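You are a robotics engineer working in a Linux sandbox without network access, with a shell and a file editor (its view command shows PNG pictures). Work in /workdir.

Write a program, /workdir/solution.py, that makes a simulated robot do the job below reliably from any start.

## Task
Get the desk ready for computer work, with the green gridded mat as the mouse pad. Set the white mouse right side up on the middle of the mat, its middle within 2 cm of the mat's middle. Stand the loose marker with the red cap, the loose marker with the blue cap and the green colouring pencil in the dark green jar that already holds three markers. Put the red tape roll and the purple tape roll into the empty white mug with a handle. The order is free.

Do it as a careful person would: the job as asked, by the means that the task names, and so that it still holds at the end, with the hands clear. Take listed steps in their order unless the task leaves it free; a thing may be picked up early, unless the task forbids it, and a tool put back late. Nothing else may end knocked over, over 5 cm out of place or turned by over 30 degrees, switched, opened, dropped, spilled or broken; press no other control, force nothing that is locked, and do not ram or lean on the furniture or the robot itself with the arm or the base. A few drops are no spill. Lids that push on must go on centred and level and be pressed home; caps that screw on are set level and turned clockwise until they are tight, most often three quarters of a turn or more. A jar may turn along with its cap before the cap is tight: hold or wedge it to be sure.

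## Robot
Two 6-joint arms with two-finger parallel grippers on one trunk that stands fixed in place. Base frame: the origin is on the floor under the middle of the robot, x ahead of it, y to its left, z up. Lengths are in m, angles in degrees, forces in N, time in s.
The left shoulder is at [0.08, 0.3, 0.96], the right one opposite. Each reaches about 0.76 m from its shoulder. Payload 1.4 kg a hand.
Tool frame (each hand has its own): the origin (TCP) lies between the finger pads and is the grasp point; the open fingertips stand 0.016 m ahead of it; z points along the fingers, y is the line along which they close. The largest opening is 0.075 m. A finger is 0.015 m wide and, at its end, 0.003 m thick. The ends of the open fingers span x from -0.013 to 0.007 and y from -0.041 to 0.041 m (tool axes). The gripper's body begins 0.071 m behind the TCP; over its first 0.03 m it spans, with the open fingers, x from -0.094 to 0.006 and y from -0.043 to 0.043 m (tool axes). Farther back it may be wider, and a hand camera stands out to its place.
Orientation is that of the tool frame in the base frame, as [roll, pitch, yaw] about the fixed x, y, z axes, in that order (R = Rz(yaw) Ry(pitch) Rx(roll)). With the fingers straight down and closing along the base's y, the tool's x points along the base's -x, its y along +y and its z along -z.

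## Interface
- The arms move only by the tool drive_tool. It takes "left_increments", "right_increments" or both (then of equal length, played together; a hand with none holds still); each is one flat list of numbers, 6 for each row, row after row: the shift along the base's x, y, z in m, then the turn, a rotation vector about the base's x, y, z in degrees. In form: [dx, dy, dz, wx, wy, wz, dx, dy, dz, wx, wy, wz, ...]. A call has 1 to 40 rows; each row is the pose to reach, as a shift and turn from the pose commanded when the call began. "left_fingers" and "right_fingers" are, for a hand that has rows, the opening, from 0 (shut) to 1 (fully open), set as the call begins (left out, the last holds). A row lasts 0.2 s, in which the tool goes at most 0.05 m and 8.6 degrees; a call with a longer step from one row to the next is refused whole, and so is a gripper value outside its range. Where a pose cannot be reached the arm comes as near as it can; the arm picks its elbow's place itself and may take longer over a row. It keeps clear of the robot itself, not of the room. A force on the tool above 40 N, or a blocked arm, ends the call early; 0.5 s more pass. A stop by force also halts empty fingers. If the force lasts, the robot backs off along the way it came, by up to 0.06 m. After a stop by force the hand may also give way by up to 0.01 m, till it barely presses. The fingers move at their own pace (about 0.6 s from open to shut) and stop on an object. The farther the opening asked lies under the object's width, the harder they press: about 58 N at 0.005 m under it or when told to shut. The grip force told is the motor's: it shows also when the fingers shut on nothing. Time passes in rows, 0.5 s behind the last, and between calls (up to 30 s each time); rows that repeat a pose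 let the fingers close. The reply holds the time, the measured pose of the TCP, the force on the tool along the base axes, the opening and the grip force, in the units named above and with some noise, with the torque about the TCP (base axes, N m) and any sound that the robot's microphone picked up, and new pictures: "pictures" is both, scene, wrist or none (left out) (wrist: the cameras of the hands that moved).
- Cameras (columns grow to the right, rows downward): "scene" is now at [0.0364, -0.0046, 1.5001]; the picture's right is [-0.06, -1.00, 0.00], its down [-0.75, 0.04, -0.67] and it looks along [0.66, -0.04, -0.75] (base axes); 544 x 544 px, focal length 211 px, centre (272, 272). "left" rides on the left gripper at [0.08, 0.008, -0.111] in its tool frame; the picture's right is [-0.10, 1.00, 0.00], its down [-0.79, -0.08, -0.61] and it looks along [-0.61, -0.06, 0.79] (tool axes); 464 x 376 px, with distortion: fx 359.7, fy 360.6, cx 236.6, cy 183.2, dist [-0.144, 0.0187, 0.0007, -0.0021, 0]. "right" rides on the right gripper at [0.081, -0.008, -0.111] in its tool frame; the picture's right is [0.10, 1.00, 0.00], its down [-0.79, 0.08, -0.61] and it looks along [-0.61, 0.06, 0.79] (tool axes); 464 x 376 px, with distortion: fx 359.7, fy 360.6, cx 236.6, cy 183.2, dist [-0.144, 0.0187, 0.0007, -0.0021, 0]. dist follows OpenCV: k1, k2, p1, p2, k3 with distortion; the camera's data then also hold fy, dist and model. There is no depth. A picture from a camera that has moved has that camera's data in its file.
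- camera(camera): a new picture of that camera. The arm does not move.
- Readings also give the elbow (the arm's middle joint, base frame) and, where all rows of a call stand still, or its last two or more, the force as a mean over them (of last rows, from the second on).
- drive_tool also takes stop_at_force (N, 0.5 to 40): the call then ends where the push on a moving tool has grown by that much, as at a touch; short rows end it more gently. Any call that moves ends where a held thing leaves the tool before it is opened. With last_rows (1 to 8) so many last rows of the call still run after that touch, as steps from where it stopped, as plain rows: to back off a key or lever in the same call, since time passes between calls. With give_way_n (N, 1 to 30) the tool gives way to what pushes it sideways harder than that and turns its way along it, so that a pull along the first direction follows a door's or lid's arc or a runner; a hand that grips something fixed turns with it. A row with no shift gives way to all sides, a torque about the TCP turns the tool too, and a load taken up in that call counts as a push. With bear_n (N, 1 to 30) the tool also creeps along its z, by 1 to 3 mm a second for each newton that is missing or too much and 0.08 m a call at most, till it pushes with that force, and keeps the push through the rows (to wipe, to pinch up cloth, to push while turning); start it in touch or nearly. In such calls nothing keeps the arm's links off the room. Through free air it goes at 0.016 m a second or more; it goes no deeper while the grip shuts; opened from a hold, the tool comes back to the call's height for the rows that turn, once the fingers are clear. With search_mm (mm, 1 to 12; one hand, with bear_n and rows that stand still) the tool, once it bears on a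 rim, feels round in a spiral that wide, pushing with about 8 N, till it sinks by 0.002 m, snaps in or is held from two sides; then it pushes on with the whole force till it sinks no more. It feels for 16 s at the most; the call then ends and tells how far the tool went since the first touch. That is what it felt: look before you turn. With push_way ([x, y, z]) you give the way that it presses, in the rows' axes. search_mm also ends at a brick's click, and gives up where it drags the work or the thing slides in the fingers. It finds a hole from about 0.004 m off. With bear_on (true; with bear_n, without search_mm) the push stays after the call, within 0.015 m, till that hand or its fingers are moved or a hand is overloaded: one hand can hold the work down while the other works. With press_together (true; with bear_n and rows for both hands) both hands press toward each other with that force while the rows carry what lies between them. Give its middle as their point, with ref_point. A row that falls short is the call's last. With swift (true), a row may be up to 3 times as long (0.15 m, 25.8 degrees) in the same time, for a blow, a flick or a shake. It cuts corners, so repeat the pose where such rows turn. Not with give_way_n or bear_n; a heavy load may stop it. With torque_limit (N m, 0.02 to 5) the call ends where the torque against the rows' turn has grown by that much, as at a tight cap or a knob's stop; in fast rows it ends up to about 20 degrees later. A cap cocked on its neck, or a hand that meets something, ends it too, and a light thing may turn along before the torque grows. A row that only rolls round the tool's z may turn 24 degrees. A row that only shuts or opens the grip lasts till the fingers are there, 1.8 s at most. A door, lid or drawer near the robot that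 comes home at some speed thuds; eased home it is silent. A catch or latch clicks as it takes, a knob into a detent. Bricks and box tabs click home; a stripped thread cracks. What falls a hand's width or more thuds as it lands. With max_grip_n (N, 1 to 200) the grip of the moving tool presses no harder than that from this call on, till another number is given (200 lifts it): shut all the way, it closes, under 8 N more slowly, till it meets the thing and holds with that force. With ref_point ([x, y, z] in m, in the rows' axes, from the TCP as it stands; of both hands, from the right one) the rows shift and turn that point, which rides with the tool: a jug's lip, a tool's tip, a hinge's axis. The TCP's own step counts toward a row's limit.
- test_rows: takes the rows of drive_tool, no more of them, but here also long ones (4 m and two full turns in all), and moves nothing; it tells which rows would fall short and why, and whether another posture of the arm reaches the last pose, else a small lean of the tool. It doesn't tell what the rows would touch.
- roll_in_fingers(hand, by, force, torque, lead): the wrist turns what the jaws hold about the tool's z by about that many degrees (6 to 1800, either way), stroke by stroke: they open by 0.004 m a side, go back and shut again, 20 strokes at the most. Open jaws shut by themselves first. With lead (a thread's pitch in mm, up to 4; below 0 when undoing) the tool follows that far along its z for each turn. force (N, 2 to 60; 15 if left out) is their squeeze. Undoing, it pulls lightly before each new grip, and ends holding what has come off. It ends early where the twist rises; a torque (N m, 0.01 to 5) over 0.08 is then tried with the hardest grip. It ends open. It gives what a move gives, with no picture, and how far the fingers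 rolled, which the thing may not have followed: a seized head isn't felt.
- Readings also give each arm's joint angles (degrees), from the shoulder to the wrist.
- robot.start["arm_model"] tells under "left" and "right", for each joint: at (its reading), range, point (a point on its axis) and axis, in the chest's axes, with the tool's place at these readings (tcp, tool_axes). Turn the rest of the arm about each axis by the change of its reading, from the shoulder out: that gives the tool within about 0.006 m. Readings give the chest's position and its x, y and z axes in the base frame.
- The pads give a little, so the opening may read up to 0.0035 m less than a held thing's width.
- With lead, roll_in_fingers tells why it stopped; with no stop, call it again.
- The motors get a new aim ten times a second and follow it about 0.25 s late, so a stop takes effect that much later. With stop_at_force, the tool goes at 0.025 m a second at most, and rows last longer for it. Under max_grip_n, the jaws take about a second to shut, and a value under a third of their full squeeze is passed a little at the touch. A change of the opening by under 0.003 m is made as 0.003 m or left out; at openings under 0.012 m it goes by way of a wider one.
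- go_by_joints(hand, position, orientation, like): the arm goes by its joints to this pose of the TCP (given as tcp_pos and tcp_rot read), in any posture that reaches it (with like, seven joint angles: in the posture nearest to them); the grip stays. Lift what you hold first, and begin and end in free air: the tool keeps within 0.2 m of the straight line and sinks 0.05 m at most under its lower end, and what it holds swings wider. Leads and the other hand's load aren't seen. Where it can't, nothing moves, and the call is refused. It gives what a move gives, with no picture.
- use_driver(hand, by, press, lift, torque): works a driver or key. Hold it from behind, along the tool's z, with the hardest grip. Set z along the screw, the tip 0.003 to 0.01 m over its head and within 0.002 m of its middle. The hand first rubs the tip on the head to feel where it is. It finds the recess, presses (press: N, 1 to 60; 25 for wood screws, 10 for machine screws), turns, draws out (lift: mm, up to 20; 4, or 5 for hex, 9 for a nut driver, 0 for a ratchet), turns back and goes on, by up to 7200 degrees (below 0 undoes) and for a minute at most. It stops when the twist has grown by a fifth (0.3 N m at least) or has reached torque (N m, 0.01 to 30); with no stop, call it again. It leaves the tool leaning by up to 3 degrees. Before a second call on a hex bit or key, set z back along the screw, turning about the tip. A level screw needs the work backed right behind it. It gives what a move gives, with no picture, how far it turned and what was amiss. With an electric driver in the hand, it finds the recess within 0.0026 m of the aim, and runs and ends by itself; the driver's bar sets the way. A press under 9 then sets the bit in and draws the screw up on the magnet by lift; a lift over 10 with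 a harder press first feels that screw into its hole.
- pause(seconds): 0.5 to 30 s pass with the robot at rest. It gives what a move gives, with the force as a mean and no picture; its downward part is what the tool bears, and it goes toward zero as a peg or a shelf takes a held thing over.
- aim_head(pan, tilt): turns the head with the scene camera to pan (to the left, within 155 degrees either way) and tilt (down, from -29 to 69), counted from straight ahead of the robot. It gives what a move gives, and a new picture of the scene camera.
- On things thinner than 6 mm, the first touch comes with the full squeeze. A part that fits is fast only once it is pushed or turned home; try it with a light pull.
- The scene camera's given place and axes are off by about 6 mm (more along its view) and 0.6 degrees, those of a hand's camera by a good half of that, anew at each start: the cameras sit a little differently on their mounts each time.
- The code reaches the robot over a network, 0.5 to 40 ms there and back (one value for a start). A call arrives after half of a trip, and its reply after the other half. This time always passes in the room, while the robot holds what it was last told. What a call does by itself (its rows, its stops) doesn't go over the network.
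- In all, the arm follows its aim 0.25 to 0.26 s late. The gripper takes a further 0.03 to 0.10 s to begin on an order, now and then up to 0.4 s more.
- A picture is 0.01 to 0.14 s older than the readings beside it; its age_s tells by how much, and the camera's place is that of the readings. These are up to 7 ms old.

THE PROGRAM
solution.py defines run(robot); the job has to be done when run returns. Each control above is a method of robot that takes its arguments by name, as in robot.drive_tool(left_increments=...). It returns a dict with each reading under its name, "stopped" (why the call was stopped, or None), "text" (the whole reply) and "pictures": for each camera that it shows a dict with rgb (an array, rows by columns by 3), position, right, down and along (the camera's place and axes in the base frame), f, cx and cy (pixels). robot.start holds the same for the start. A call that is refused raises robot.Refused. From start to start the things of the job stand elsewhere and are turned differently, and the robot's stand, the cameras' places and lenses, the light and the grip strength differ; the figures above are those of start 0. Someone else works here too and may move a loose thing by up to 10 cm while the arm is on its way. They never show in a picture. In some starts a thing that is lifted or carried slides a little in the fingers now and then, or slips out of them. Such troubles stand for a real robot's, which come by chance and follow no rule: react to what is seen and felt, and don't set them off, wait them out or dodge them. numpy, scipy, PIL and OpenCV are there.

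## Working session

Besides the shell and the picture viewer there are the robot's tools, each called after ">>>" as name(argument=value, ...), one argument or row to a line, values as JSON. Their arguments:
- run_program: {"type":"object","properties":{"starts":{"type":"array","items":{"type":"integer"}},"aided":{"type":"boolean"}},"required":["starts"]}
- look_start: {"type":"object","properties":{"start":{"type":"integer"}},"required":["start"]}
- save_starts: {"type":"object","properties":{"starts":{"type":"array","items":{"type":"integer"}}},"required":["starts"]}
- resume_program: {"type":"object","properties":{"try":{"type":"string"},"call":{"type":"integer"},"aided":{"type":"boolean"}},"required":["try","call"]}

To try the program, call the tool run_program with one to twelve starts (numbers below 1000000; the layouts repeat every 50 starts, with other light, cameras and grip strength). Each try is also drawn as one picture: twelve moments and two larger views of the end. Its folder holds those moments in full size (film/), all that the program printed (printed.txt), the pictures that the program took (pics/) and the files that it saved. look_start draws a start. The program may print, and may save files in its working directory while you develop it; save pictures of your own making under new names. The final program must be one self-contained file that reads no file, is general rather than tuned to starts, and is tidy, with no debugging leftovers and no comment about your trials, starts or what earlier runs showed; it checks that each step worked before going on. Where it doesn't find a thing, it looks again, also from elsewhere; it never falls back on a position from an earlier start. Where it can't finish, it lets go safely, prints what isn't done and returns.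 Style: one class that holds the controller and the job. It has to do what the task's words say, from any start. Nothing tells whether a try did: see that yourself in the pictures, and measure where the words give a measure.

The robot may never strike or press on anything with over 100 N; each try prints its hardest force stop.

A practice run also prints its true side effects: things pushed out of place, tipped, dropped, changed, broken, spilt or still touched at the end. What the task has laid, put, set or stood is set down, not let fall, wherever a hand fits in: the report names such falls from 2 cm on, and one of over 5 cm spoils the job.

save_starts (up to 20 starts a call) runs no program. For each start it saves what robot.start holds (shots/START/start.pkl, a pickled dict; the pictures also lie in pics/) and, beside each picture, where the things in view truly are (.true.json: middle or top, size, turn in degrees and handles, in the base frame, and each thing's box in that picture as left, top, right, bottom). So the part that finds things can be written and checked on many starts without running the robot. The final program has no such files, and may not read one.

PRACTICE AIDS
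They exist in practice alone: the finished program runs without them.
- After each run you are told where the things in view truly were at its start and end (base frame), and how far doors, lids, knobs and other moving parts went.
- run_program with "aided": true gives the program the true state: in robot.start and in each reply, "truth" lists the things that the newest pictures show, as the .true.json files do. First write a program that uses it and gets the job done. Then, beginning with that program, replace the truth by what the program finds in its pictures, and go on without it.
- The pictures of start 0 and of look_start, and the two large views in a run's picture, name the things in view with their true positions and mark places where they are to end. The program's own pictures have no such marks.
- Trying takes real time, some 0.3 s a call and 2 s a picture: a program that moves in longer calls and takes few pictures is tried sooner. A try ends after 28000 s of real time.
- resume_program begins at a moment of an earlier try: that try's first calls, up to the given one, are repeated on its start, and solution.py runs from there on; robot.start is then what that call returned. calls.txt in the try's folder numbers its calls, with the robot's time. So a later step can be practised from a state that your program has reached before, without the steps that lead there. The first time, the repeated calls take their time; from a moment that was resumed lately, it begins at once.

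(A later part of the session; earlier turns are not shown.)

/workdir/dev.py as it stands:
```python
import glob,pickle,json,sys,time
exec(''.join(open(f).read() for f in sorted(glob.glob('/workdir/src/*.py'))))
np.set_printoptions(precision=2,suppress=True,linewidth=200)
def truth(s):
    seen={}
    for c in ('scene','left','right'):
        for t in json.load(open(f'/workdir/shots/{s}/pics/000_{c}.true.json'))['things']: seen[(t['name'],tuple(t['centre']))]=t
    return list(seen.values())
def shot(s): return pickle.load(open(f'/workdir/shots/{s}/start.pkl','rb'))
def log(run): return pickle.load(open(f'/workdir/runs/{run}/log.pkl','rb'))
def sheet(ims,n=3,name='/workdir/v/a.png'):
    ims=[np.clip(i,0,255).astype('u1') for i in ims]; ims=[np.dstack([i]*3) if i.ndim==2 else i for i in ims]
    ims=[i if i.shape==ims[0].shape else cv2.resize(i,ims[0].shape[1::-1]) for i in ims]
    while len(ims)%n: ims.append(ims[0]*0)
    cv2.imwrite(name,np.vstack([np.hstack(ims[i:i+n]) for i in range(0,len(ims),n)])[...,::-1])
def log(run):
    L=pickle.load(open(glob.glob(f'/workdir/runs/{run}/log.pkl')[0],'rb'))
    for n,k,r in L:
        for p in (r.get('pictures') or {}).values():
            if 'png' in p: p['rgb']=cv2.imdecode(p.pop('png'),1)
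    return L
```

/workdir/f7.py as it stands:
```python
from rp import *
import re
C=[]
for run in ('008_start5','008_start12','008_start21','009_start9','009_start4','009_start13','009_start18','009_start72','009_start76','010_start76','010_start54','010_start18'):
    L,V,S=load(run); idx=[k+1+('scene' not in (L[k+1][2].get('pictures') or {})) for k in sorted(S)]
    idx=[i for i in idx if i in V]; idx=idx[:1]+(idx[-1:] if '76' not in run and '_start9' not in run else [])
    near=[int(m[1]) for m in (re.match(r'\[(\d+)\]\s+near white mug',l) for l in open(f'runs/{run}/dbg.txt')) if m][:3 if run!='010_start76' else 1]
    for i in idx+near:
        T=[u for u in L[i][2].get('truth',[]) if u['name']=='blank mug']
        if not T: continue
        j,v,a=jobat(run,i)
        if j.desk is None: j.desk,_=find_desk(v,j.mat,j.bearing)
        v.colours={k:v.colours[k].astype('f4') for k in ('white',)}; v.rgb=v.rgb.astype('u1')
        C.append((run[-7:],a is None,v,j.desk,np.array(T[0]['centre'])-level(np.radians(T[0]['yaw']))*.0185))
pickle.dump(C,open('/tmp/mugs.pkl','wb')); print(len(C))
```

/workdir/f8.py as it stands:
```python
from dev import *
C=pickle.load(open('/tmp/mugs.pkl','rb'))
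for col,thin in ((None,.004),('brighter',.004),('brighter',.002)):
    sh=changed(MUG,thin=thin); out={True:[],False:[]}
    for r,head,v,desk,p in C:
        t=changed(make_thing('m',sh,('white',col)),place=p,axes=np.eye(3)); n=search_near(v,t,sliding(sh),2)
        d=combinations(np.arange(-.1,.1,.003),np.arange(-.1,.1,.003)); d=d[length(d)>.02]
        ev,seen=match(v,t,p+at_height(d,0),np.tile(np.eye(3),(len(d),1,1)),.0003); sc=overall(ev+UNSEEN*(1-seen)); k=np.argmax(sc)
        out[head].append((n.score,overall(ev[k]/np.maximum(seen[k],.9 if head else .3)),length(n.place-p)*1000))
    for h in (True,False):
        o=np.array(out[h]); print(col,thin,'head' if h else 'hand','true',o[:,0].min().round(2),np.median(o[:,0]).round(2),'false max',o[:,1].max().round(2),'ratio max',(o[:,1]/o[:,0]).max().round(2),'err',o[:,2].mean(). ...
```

```bash
cd /workdir && sed -e "s/near white mug/near rk green jar/; s/blank mug/marker jar/; s/-level(np.radians(T\[0\]\['yaw'\]))\*.0185//; s/('white',)/('olive',)/; s/mugs.pkl/jars.pkl/; s/\[:3 if run!='010_start76' else 1\]/[:4]/" f7.py > f7j.py && python3 f7j.py && sed -e "s/mugs.pkl/jars.pkl/; s/changed(MUG/changed(JAR/; s/('white',col)/('olive',col)/; s/(None,.004),('brighter',.004),('brighter',.002)/(None,.004),('brighter',.004),('brighter',.001),(None,.001),('olive',.001)/" f8.py > f8j.py && python3 f8j.py; grep -v "survey\|lower left\|   desk" runs/010_start9/dbg.txt | cut -c1-135 | awk '!seen[substr($0,7,45)]++' | head -60
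```

```text
65
None 0.004 head true 0.7 0.86 false max 0.75 ratio max 0.83 err 1.9 4.0
None 0.004 hand true 0.47 0.63 false max 0.53 ratio max 0.87 err 3.1 8.1
brighter 0.004 head true 0.76 1.14 false max 0.91 ratio max 0.86 err 2.3 6.9
brighter 0.004 hand true 0.59 0.81 false max 0.61 ratio max 0.82 err 3.4 7.4
brighter 0.001 head true 0.62 0.82 false max 0.71 ratio max 0.87 err 5.3 7.9
brighter 0.001 hand true 0.54 0.79 false max 0.61 ratio max 0.85 err 3.4 7.2
None 0.001 head true 0.58 0.7 false max 0.57 ratio max 0.84 err 5.7 8.3
None 0.001 hand true 0.47 0.62 false max 0.51 ratio max 0.87 err 3.1 8.0
olive 0.001 head true 0.23 0.37 false max 0.36 ratio max 1.14 err 4.7 9.5
olive 0.001 hand true 0.31 0.48 false max 0.38 ratio max 0.94 err 3.9 12.3
[11] mat [276 330] 134.8 [ 0.    -0.003  0.003  0.     0.     0.011]
[12] desk [[289, -271, 665, 215], [443, 215, 568, 615], [483, 315, 665, 615]] 44.9
[30] fit left 8 [ 0.2 -0.5  0.8 -5.1  0.1 -0.5] hand [-0.5  0.3 -3.4] resid [38.9  0.8 18.2  0.9  1.6  1.5  2.   0.9]
[48] fit right 8 [-0.2 -0.6  0.9 -3.6 -0.3  1.1] hand [ 0.2 -0.4 -1.3] resid [1.4 0.5 0.5 0.8 0.7 2.1 0.4 0.8]
[50]    near rk green jar 0.42 shift [2 0 0] 0.0deg err [6 1 0]
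[52]    near white mug 0.44 shift [-2 -5  0] 0.0deg err [ 0 -5  0]
[54]  plan red tape roll left cost 6.8 relay None 4s z [ 0.26 -0.22 -0.94]
[56]    near ed tape roll 0.75 shift [ 0 -2  0] 0.0deg err [ 0 -4  0]
[61]   grip 0.000 -> 0.0109 [305 237 773] [-0.2, -0.1, 4.2]
[66]    near ed tape roll 1.04 shift [-1  1  5] 1.9deg err [ 0 -3  4]
[66]    near white mug 0.28 shift [ 0 -1  0] 0.0deg err [ 0 -6  0]
[66] TROUBLE the white mug is not where it was seen ['put_away', 'put_in', 'line_up', 'measure']
[73]   grip 0.028 -> 0.0275 [279 341 773] [-3.1, -1.7, 17.8]
[80]    near white mug 0.52 shift [-39 -17   0] 0.0deg err [ 0 -5  0]
[80]  plan red tape roll left cost 6.8 relay None 1s z [ 0.22 -0.26 -0.94]
[82]    near ed tape roll 0.64 shift [ 1 -3  0] 0.0deg err [ 1 -4  0]
[88]   grip 0.000 -> 0.0109 [288 343 773] [-0.9, -0.2, 6.9]
[94]    near ed tape roll 1.03 shift [-1  2  5] 2.2deg err [ 1 -2  4]
[94]    near white mug 0.28 shift [-1  0  0] 0.0deg err [ 0 -5  0]
[104]   grip 0.028 -> 0.0275 [286 340 773] [-3.7, -1.2, 16.8]
[111]    near white mug 0.53 shift [-39 -17   0] 0.0deg err [ 0 -5  0]
[111]  plan red tape roll left cost 6.8 relay None 1s z [ 0.06 -0.34 -0.94]
[113]    near ed tape roll 0.66 shift [ 0 -3  0] 0.0deg err [ 0 -4  0]
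[118]   grip 0.000 -> 0.0115 [294 335 773] [-2.9, -0.6, 9.6]
[125]    near ed tape roll 1.04 shift [-1  1  5] 1.8deg err [ 1 -2  3]
[125]    near white mug 0.27 shift [-1  0  0] 0.0deg err [-1 -5  0]
[125] TROUBLE the white mug is not where it was seen ['put_away', 'put_in', 'line_up', 'measure']
[135]   grip 0.028 -> 0.0282 [300 337 773] [-0.2, 0.0, 11.5]
[144]    near white mug 0.41 shift [ 0 -1  0] 0.0deg err [ 0 -5  0]
[144]    within purple tape roll 0.00
[158] TROUBLE the purple tape roll is nowhere to be seen ['put_away', 'seek']
[162]    near white mug 0.41 shift [0 1 0] 0.0deg err [ 0 -4  0]
[181]    near white mug 0.40 shift [ 0 -1  0] 0.0deg err [ 0 -6  0]
[198]  plan marker with the red cap left cost 0.8 relay None 0s z [-0.1   0.14 -0.98]
[198]    path 3 3.0s
[201]    near  the red cap 0.52 shift [ 1 -4  0] 3.1deg err [ 0 -4  0]
[206]   grip 0.000 -> 0.0122 [299 120 770] [1.9, -0.8, 3.8]
[208] TROUBLE the other hand cannot get a view of the jar ['put_away', 'put_in', 'line_up', 'watch']
[216]   grip 0.025 -> 0.0253 [300 386 773] [2.8, 1.3, 4.8]
[221]  plan marker with the red cap left cost 1.1 relay None 0s z [-0.25 -0.08 -0.96]
[223]    near  the red cap 0.71 shift [2 0 0] 0.4deg err [2 0 0]
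[228]   grip 0.000 -> 0.0125 [302 387 774] [-2.1, -0.7, 5.9]
[236]    near  the red cap 0.89 shift [ 0  0 -5] 0.5deg err [ 1 -4 -1]
[236]    near rk green jar 0.74 shift [-4 -6  0] 0.0deg err [ 1 -5  0]
[237]   lined up cost 1.6 [305 478 886] [ 0.47  0.84 -0.27] hold [58  0 32] err [0 0 1]
[248]   grip 0.019 -> 0.0195 [303 479 886] [1.4, 0.8, -0.1]
[250]    within marker with the red cap 1.23
[253]  plan marker with the blue cap right cost 9.4 relay left 1s z [ 0.08  0.21 -0.97]
[255]    near the blue cap 0.84 shift [ 6 -8  0] 0.0deg err [ 5 -8  0]
[255] TROUBLE there is no way to take hold of the marker with the blue cap ['put_away', 'reach_for', 'plan']
[259]    near the blue cap 0.98 shift [-4  1  0] 0.7deg err [-5  1  0]
[264]   grip 0.000 -> 0.0118 [388 145 771] [1.1, 1.8, 3.5]
[276]   grip 0.025 -> 0.025 [292 231 774] [0.2, 1.3, 0.9]
[280]  plan marker with the blue cap left cost 1.1 relay None 0s z [-0.18  0.18 -0.97]
[282]    near the blue cap 0.42 shift [ 1 -3  0] 0.6deg err [ 0 -4  0]
[282] TROUBLE the marker with the blue cap is not where it was seen ['put_away', 'reach_for', 'measure']
[286]    near rk green jar 0.47 shift [2 4 0] 0.0deg err [ 4 -1  0]
[286]    within marker with the blue cap 0.00
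[287]  plan marker with the blue cap left cost 0.9 relay None 0s z [-0.18  0.18 -0.97]
[289]    near the blue cap 0.38 shift [ 2 -4  0] 0.1deg err [ 1 -5  0]
```

```bash
cd /workdir && wc -l src/*.py && cat build.sh && cat ed.py && cat src/a_*.py src/b_*.py
```

```text
  249 src/a_geometry.py
  180 src/b_calibration.py
  114 src/c_space.py
  246 src/d_grasps.py
  234 src/e_finding.py
  153 src/m_job_motion.py
   72 src/n_job_calibration.py
  105 src/o_job_looking.py
  267 src/p_job_handling.py
 1620 total
#!/bin/bash
cd /workdir; if [ -n "$1" ]; then cat src/*.py harness.py "$@" > solution.py; else cat src/*.py > solution.py; fi; python3 -m py_compile solution.py
def sub(f,a,b):
    import glob
    f=glob.glob(f'/workdir/src/{f}*')[0] if '.' not in f else f
    s=open(f).read(); assert a in s,(f,a); open(f,'w').write(s.replace(a,b))
"""Get the desk ready: tape rolls into the mug, pens into the jar, mouse onto the mat.

The gridded mat doubles as a calibration target: the head camera and both arms are
measured against it first, so that all later poses are true poses in the base frame.
"""
from functools import cache
from types import SimpleNamespace as Record

import cv2
import numpy as np
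from scipy import ndimage
from scipy.optimize import least_squares
from scipy.spatial.transform import Rotation

DESK = 0.75
MAT_TOP = DESK + 0.002
MAT_HALF = np.array([0.13, 0.095])
GRID = 0.02

UP = np.array([0.0, 0.0, 1.0])
MOVING_JOINTS = [0, 1, 3, 4, 5, 6]
FULL_OPENING = 0.075
# A finger from tip to root: tool z, tool x of its flared edge, thickness.
FINGER_PROFILE = np.array([[16, -5, 3], [2, -16, 5], [-9, -26, 7.5], [-16, -32, 9.5], [-31, -45, 16],
                           [-40, -60, 20], [-50, -92, 25]]) / 1000
FINGER_BACK = 0.007
FINGER_TIP = np.array([0.001, 0.0, 0.016])
FINGER_WAY = np.array([0.326, 0.0, 0.945])
BODY_SPHERES = 17
NO_LOAD = np.zeros((0, 4))
# Friction lets a joint rest this far behind its command, going down and going up in angle.
JOINT_DRAG = np.radians([[-0.33, -1.0, -0.5, -0.45, -0.35, -0.3], [0.33, 0.62, 0.5, 0.3, 0.3, 0.35]])
# The gears' play lets a joint trail its motor's reading by this much.
JOINT_PLAY = np.radians([0.13, 0.07, 0.0, 0.0, 0.06, 0.05])
# Spread of an arm's errors: joint zeros, place and turn of its base and of its camera, place of its hand.
ERROR_SPREAD = np.r_[np.radians([1, 1, 1, 2.5, 2.5, 2.5]), [0.005] * 3, np.radians([0.7] * 3),
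                     [0.004] * 3, np.radians([0.35] * 3), [0.002, 0.002, 0.004]]
# Two edges of an open finger in the tool frame, as the hand camera sees them.
FINGER_EDGES = np.array([
    [[6.2, 40.6, 16.1], [6.9, 42.5, 2.1], [6.1, 45.1, -9.3], [6.8, 46.8, -15.8], [5.9, 56.8, -37.1]],
    [[5.2, 37.9, 16.4], [-4.2, 37.6, 15.1], [-7.1, 37.4, 11.5], [-21.9, 37.8, -4.8], [-29.7, 38.3, -14.1]]]) / 1000


# ---------------------------------------------------------------- geometry

def unit(v):
    v = np.asarray(v, float)
    return v / np.maximum(np.linalg.norm(v, axis=-1, keepdims=True), 1e-12)


def length(v):
    return np.linalg.norm(v, axis=-1)


def turn(vector):
    """Rotation matrices of rotation vectors."""
    vector = np.asarray(vector, float)
    return Rotation.from_rotvec(vector.reshape(-1, 3).copy()).as_matrix().reshape(vector.shape + (3,))


def turn_vector(matrix):
    return Rotation.from_matrix(matrix).as_rotvec()


def about(axis, angle):
    return turn(np.multiply.outer(angle, np.eye(3)["xyz".index(axis)]))


def apply(matrix, v):
    return np.einsum("...ij,...j->...i", matrix, v)


def level(angle):
    """Horizontal unit vectors with these headings."""
    return np.stack([np.cos(angle), np.sin(angle), np.zeros(np.shape(angle))], -1)


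def heading(v):
    return np.arctan2(v[..., 1], v[..., 0])


def at_height(point, z):
    return np.asarray(point, float)[..., :2] @ np.eye(3)[:2] + np.multiply.outer(z, UP)


def combinations(*ranges):
    return np.stack(np.meshgrid(*ranges, indexing="ij"), -1).reshape(-1, len(ranges))


def tool_axes(azimuth, lean=0.0, side=0.0, roll=0.0):
    """Fingers down, then leant ahead and to the left of an azimuth and rolled."""
    return (about("z", azimuth) @ about("y", -np.asarray(lean)) @ about("x", side)
            @ np.diag([-1.0, 1.0, -1.0]) @ about("z", roll))


# ---------------------------------------------------------------- arms

def read_pose(reply, hand):
    axes = Rotation.from_euler("xyz", reply[hand + "_tcp_rot"], degrees=True).as_matrix()
    return np.array(reply[hand + "_tcp_pos"]), axes


def read_joints(reply, hand):
    return np.radians(reply[hand + "_joint angles"])[MOVING_JOINTS]


def make_arm(start, hand):
    """Link lengths, joint ranges and camera mount of one arm."""
    model = start["arm_model"][hand]
    chest = np.array(start["chest position"])
    at = np.radians(model["at"])[MOVING_JOINTS]
    point = np.array(model["point"])[MOVING_JOINTS] + chest
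    axis = unit(np.array(model["axis"])[MOVING_JOINTS])
    wrist = point[5] + axis[5] * ((point[4] - point[5]) @ axis[5])
    upper, fore = point[2] - point[1], point[3] - point[2]
    place, axes = read_pose(start, hand)
    camera = make_view(start["pictures"][hand])
    return Record(
        hand=hand, sign=np.sign(axis[0, 2]), base=at_height(point[0], point[1, 2]),
        links=(length((point[1] - point[0])[:2]), length(upper), length(fore), length(wrist - point[3])),
        crook=at[2] - np.arccos(unit(upper) @ unit(fore)),
        wrist=np.array(model["tool_axes"]) @ (wrist - chest - model["tcp"]),
        limits=np.radians(model["range"])[MOVING_JOINTS],
        eye=axes.T @ (camera.place - place), eye_axes=axes.T @ camera.axes, lens=camera,
        error=0 * ERROR_SPREAD, command=(place, axes), aim=read_joints(start, hand),
        opening=FULL_OPENING, hold=None, load=NO_LOAD, tone=None)


def forward(arm, q):
    """Tool pose as the motors would read it at these joint angles."""
    q = np.moveaxis(np.asarray(q), -1, 0)
    azimuth, lean, fore = arm.sign * q[0], np.pi - q[1] - q[2] - q[3], q[1] + q[2] - arm.crook
    axes = tool_axes(azimuth, lean, arm.sign * (np.pi / 2 - q[4]), arm.sign * q[5])
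    shoulder, upper, lower, hand = arm.links
    out = shoulder + upper * np.sin(q[1]) + lower * np.sin(fore) + hand * np.sin(lean)
    rise = upper * np.cos(q[1]) + lower * np.cos(fore) - hand * np.cos(lean)
    return arm.base + at_height(level(azimuth) * out[..., None], rise) - axes @ arm.wrist, axes


def inverse(arm, place, axes):
    """Joint angles that read as this tool pose; NaN where it is too far."""
    wrist = place + axes @ arm.wrist - arm.base
    azimuth = heading(wrist)
    local = about("z", -azimuth) @ axes
    lean = np.arctan2(local[..., 0, 2], -local[..., 2, 2])
    side = np.arcsin(np.clip(local[..., 1, 2], -1, 1))
    rest = about("x", -side) @ about("y", lean) @ local
    roll = np.arctan2(rest[..., 1, 0], -rest[..., 0, 0])
    shoulder, upper, lower, hand = arm.links
    out = length(wrist[..., :2]) - shoulder - hand * np.sin(lean)
    rise = wrist[..., 2] + hand * np.cos(lean)
    cosine = (out ** 2 + rise ** 2 - upper ** 2 - lower ** 2) / (2 * upper * lower)
    bend = np.arccos(np.where(np.abs(cosine) <= 1, cosine, np.nan))
    lift = np.arctan2(out, rise) - np.arctan2(lower * np.sin(bend), upper + lower * cosine)
    elbow = bend + arm.crook
    return np.stack([arm.sign * azimuth, lift, elbow, np.pi - lean - lift - elbow,
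                     np.pi / 2 - arm.sign * side, arm.sign * roll], -1)


def sag(arm, q):
    """How far the joints give under the arm's own weight."""
    hand = 1.6 * np.sin(q[..., 1:4].sum(-1))
    elbow = hand + 5.1 * np.sin(q[..., 1] + q[..., 2] - arm.crook)
    shoulder = elbow + 8.5 * np.sin(q[..., 1])
    return np.stack([shoulder, elbow, hand], -1) * [0.0007, 0.001, 0.0025] @ np.eye(6)[1:4]


def true_pose(arm, q, error=None):
    """Where the tool truly is at these joint readings."""
    error = arm.error if error is None else error
    place, axes = forward(arm, q + sag(arm, q) + error[:6])
    tilt = turn(error[9:12])
    return arm.base + error[6:9] + apply(tilt, place + axes @ error[18:] - arm.base), tilt @ axes


def joints_for(arm, place, axes):
    """Joint readings at which the tool truly has this pose."""
    back = turn(-arm.error[9:12])
    place = arm.base + apply(back, place - axes @ arm.error[18:] - arm.base - arm.error[6:9])
    q = inverse(arm, place, back @ axes) - arm.error[:6]
    return q - sag(arm, q - sag(arm, q))


def eye_pose(arm, q, error=None):
    """Where the hand camera truly is at these joint readings."""
    error = arm.error if error is None else error
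    place, axes = true_pose(arm, q, error)
    return place + axes @ (arm.eye + error[12:15]), axes @ turn(error[15:18]) @ arm.eye_axes


def joint_room(arm, q):
    """Least angle left to a joint's end or to the stretched elbow; negative if out of reach."""
    room = np.minimum(q - arm.limits[:, 0], arm.limits[:, 1] - q).min(-1)
    return np.nan_to_num(np.minimum(room, q[..., 2] - arm.crook - np.radians(10)), nan=-1.0)


# ---------------------------------------------------------------- cameras

def make_view(picture):
    u, _, vt = np.linalg.svd(np.array([picture["right"], picture["down"], picture["along"]]).T)
    return Record(rgb=np.asarray(picture["rgb"], np.float32), place=np.array(picture["position"], float),
                  axes=u @ vt, focus=np.array([picture["f"], picture.get("fy", picture["f"])]),
                  centre=np.array([picture["cx"], picture["cy"]]) - 0.5,
                  dist=np.array(picture.get("dist", np.zeros(5)), float))


def changed(record, **fields):
    return Record(**{**vars(record), **fields})


def project(view, points):
    """Pixels (column, row) of points."""
    local = (points - view.place) @ view.axes
    depth = np.maximum(local[..., 2], 1e-3)
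    x, y = local[..., 0] / depth, local[..., 1] / depth
    k1, k2, p1, p2, k3 = view.dist
    r2 = np.minimum(x * x + y * y, 2.0)
    gain = 1 + r2 * (k1 + r2 * (k2 + r2 * k3)) + 2 * np.clip(p1 * y + p2 * x, -0.1, 0.1)
    return np.stack([x * gain + p2 * r2, y * gain + p1 * r2], -1) * view.focus + view.centre


def sight(view, pixels):
    """Lines of sight through pixels, in the camera's own axes."""
    flat = ((np.asarray(pixels, float) - view.centre) / view.focus).reshape(-1, 1, 2)
    flat = cv2.undistortPoints(flat, np.eye(3), view.dist).reshape(-1, 2)
    return np.c_[flat, np.ones(len(flat))]


def on_plane(view, pixels, z):
    rays = sight(view, pixels) @ view.axes.T
    return view.place + rays * (z - view.place[2]) / np.minimum(rays[:, 2:], -1e-6)


def sample(image, pixels, outside=0.0):
    """Interpolated values of a picture of up to four channels."""
    flat = np.reshape(pixels, (-1, 2)).astype(np.float32)
    rows = np.pad(flat, ((0, 1024 - len(flat) % 1024), (0, 0))).reshape(-1, 1024, 2)
    values = cv2.remap(np.asarray(image, np.float32), rows, None, cv2.INTER_LINEAR, borderValue=(outside,) * 4)
    return values.reshape((-1,) + image.shape[2:])[:len(flat)].reshape(pixels.shape[:-1] + image.shape[2:])


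def blur(image, sigma):
    return cv2.GaussianBlur(np.asarray(image, np.float32), (0, 0), sigma)


def ramp(value, low, high):
    return np.clip((value - low) / (high - low), 0, 1)


# ---------------------------------------------------------------- calibration

def mat_colour(rgb):
    r, g, b = np.moveaxis(rgb + 4.0, -1, 0)
    return ramp(r / g, 0.8, 0.65) * ramp(b / r, 0.85, 1.05) * ramp(b / g, 1.0, 0.9)


def find_mat(view):
    """Rough middle and turn of the mat in a head picture, or None."""
    cell, reach = 0.005, 0.9
    ticks = np.arange(-reach, reach + cell / 2, cell)
    ground = at_height(combinations(ticks, ticks), MAT_TOP).reshape(len(ticks), len(ticks), 3)
    green = sample(mat_colour(blur(view.rgb, 0.8)), project(view, ground))
    rough = ground.reshape(-1, 3)[np.argmax(blur(green, 0.06 / cell))]
    ticks = np.arange(-0.26, 0.26, cell)
    patch = at_height(combinations(ticks, ticks), 0.0).reshape(len(ticks), len(ticks), 3)
    size = np.round(2 * MAT_HALF / cell).astype(int)
    best = (0.0, None)
    for yaw in np.radians(np.arange(0, 180, 2)):
        points = rough + patch @ about("z", yaw).T
        cover = ndimage.uniform_filter(sample(green, (points[..., 1::-1] + reach) / cell), size)
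        if cover.max() > best[0]:
            best = (cover.max(), np.r_[points.reshape(-1, 3)[np.argmax(cover), :2], yaw])
    return best[1] if best[0] > 0.6 else None


def mat_border(view, mat):
    """Pixels on the mat's border, with the outward normal (mat axes) of the side of each."""
    normals = np.repeat([[1, 0], [-1, 0], [0, 1], [0, -1]], 40, 0)
    local = (normals + np.tile(np.linspace(-0.92, 0.92, 40), 4)[:, None] * normals[:, ::-1]) * MAT_HALF
    offsets = np.linspace(-0.02, 0.02, 41)

    def pixels(points):
        return project(view, at_height(mat, MAT_TOP) + at_height(points, 0.0) @ about("z", mat[2]).T)

    rgb = sample(view.rgb, pixels(local[:, None] + offsets[:, None] * normals[:, None]))
    green = mat_colour(rgb)
    slope = np.maximum(ndimage.gaussian_filter1d(rgb[..., 0], 2.0, order=1), 0) ** 4 + 1e-9
    clean = (green[:, :8].mean(1) > 0.7) & (green[:, -8:].mean(1) < 0.1) & (slope.max(1) > 5 ** 4)
    shift = slope @ offsets / slope.sum(1)
    return pixels(local + shift[:, None] * normals)[clean], normals[clean]


def corrected_head(view, error):
    return changed(view, place=view.place + view.axes @ error[:3], axes=view.axes @ turn(error[3:6]))


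def fit_mat(views, mat, spread=1.0):
    """Mat (x, y, yaw) and mounting error of the head camera that best explain the views."""
    prior = np.r_[np.r_[0.005, 0.005, 0.01, np.radians([0.5] * 3)] * spread, 0.0007]
    x = np.r_[mat, np.zeros(7)]

    def misfit(x, borders):
        parts = [x[3:]]
        for view, (pixels, normals) in borders:
            points = on_plane(corrected_head(view, x[3:] * prior), pixels, MAT_TOP)
            local = ((points - at_height(x, 0.0)) @ about("z", x[2]))[:, :2]
            gap = ((local * normals).sum(1) - np.abs(normals) @ MAT_HALF - x[9] * prior[6]) / 0.0015
            parts.append(gap / (1 + gap ** 2) ** 0.35)
        return np.concatenate(parts)

    for _ in range(3):
        borders = [(view, mat_border(corrected_head(view, x[3:] * prior), x[:3])) for view in views]
        borders = [border for border in borders if len(border[1][0])]
        x = least_squares(misfit, x, args=(borders,), x_scale="jac").x
    return x[:3], (x[3:] * prior)[:6]


def grid_lines(view):
    """Lines of sight to points on the mat's grid lines, and the normal of each line's plane."""
    green = (mat_colour(blur(view.rgb, 1.5)) > 0.3).astype(np.uint8)
    green = cv2.erode(cv2.morphologyEx(green, cv2.MORPH_CLOSE, np.ones((5, 5))), np.ones((7, 7))) > 0
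    grey = np.log(view.rgb.mean(2) + 10)
    gx, gy, xx, yy, xy = (ndimage.gaussian_filter(grey, 1.3, order=order)
                          for order in ((0, 1), (1, 0), (0, 2), (2, 0), (1, 1)))
    spread = np.hypot((xx - yy) / 2, xy)
    across, along = (xx + yy) / 2 - spread, (xx + yy) / 2 + spread
    normal = level(0.5 * np.arctan2(-2 * xy, yy - xx))[..., :2]
    shift = -(gx * normal[..., 0] + gy * normal[..., 1]) / np.minimum(across, -1e-9)
    ridge = green & (across < -0.012) & (np.abs(along) < -0.3 * across) & (np.abs(shift) < 0.5)
    if ridge.sum() < 300:
        return None
    pixels = np.argwhere(ridge)[:, ::-1] + normal[ridge] * shift[ridge][:, None]
    rays = sight(view, pixels)
    return rays, unit(np.cross(rays, sight(view, pixels + normal[ridge][:, ::-1] * [1, -1])))


def pose_from_grid(view, mat):
    """True place and axes of a hand camera that sees the mat's grid, or None."""
    lines = grid_lines(view)
    if lines is None:
        return None
    rays, planes = lines
    middle, mat_axes = at_height(mat, MAT_TOP), about("z", mat[2])

    # The two directions of the lines give the turn.
    axes = mat_axes.T @ view.axes
    for scale in (0.15, 0.1, 0.07, 0.05, 0.04, 0.04):
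        normals = planes @ axes.T
        runs = np.argmin(np.abs(normals[:, :2]), 1)
        skew = normals[np.arange(len(runs)), runs]
        slope = np.cross(normals, np.eye(3)[runs])
        weighted = slope / (1 + (skew[:, None] / scale) ** 2) ** 2
        axes = turn(-np.linalg.solve(weighted.T @ slope + 0.01 * np.eye(3), weighted.T @ skew)) @ axes
    rays, across = rays[np.abs(skew) < 0.08], 1 - runs[np.abs(skew) < 0.08]

    def phases(place, axes):
        down = rays @ axes.T
        hits = place[:2] - down[:, :2] * place[2] / down[:, 2:] - [0, GRID / 2]
        return np.exp(2j * np.pi * hits[np.arange(len(hits)), across] / GRID)

    def misfit(x):
        return np.angle(phases(x[:3], turn(x[3:]) @ axes))

    # Their spacing gives the height, their phase the place within one square.
    pivot = np.array([0.0, 0.0, 0.14])
    place = mat_axes.T @ (view.place + view.axes @ pivot - middle) - axes @ pivot
    rises = np.arange(-0.025, 0.025, 0.002)
    sums = np.array([phases(place + rise * UP, axes) @ np.eye(2)[across] for rise in rises])
    best = np.argmax(np.abs(sums).sum(1))
    x = np.r_[place + np.r_[-np.angle(sums[best]) * GRID / (2 * np.pi), rises[best]], 0, 0, 0]
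    for scale in (0.5, 0.1):
        x = least_squares(misfit, x, loss="cauchy", f_scale=scale).x
    if np.mean(np.abs(misfit(x)) < 0.2) < 0.65:
        return None

    # The mat's outline tells which square.
    pixels = combinations(np.arange(2, view.rgb.shape[1], 4), np.arange(2, view.rgb.shape[0], 4))
    rgb = sample(blur(view.rgb, 1.5), pixels)
    vote = np.where(mat_colour(rgb) > 0.3, 1.0, -1.0 * (rgb.max(1) > 110))
    hits = on_plane(changed(view, place=x[:3], axes=turn(x[3:]) @ axes), pixels, 0.0)[:, :2]
    squares = max(combinations(range(-2, 3), range(-2, 3)),
                  key=lambda n: vote @ (np.abs(hits + n * GRID) < MAT_HALF).all(1) - 3 * n @ n)
    return middle + mat_axes @ (x[:3] + at_height(squares * GRID, 0.0)), mat_axes @ turn(x[3:]) @ axes


def finger_outline():
    """Points on the edges of the open fingers, and the edges' direction there."""
    share = np.linspace(0.08, 0.92, 6)[:, None, None]
    edges = [edge * [1, side, 1] for edge in FINGER_EDGES for side in (1, -1)]
    points = [(edge[:-1] + share * np.diff(edge, axis=0)).reshape(-1, 3) for edge in edges]
    ways = [np.tile(unit(np.diff(edge, axis=0)), (len(share), 1)) for edge in edges]
    return np.concatenate(points), np.concatenate(ways)


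def eye_shift(arm, rgb):
    """How far the hand camera sits from its given place, going by the open fingers' outline."""
    points, ways = finger_outline()
    view = changed(arm.lens, place=arm.eye, axes=arm.eye_axes)
    normals = unit(project(view, points + 0.001 * ways) - project(view, points))[:, ::-1] * [1, -1]
    green = np.log(rgb[..., 1] + 30)
    shift = np.zeros(3)
    for step, sigma in ((0.0016, 3.0), (0.0005, 1.5), (0.00015, 1.0)):
        slope = np.dstack([ndimage.gaussian_filter(green, sigma, order=order) for order in ((0, 1), (1, 0))])
        trials = shift + combinations(*[np.arange(-7, 8) * step] * 3)
        across = (sample(slope, project(view, points - trials[:, None])) * normals).sum(-1)
        shift = trials[np.argmax(np.sqrt(np.abs(across)).sum(1))]
    return shift


def arm_misfit(arm, sightings, error):
    """Shift and turn by which the camera's aim misses (joint readings, true place, true axes) triples."""
    q, places, axes = (np.array(column) for column in zip(*sightings))
    place, turned = eye_pose(arm, q, error)
    return np.c_[place - places + (turned - axes) @ [0, 0, 0.2], turn_vector(turned @ axes.transpose(0, 2, 1))]


def fit_arm(arm, sightings, shift=None):
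    """The errors of an arm that best explain the sightings and the shift of its camera."""
    def misfit(x):
        error = x * ERROR_SPREAD
        gap = (arm_misfit(arm, sightings, error) / np.repeat([0.0006, 0.002], 3)).ravel()
        parts = [gap / (1 + (gap / 2.5) ** 2) ** 0.35, x]
        if shift is not None:
            parts.append((turn(-error[15:18]) @ (arm.eye + error[12:15]) - arm.eye - shift) / 0.0004)
        return np.concatenate(parts)

    return least_squares(misfit, arm.error / ERROR_SPREAD).x * ERROR_SPREAD
```

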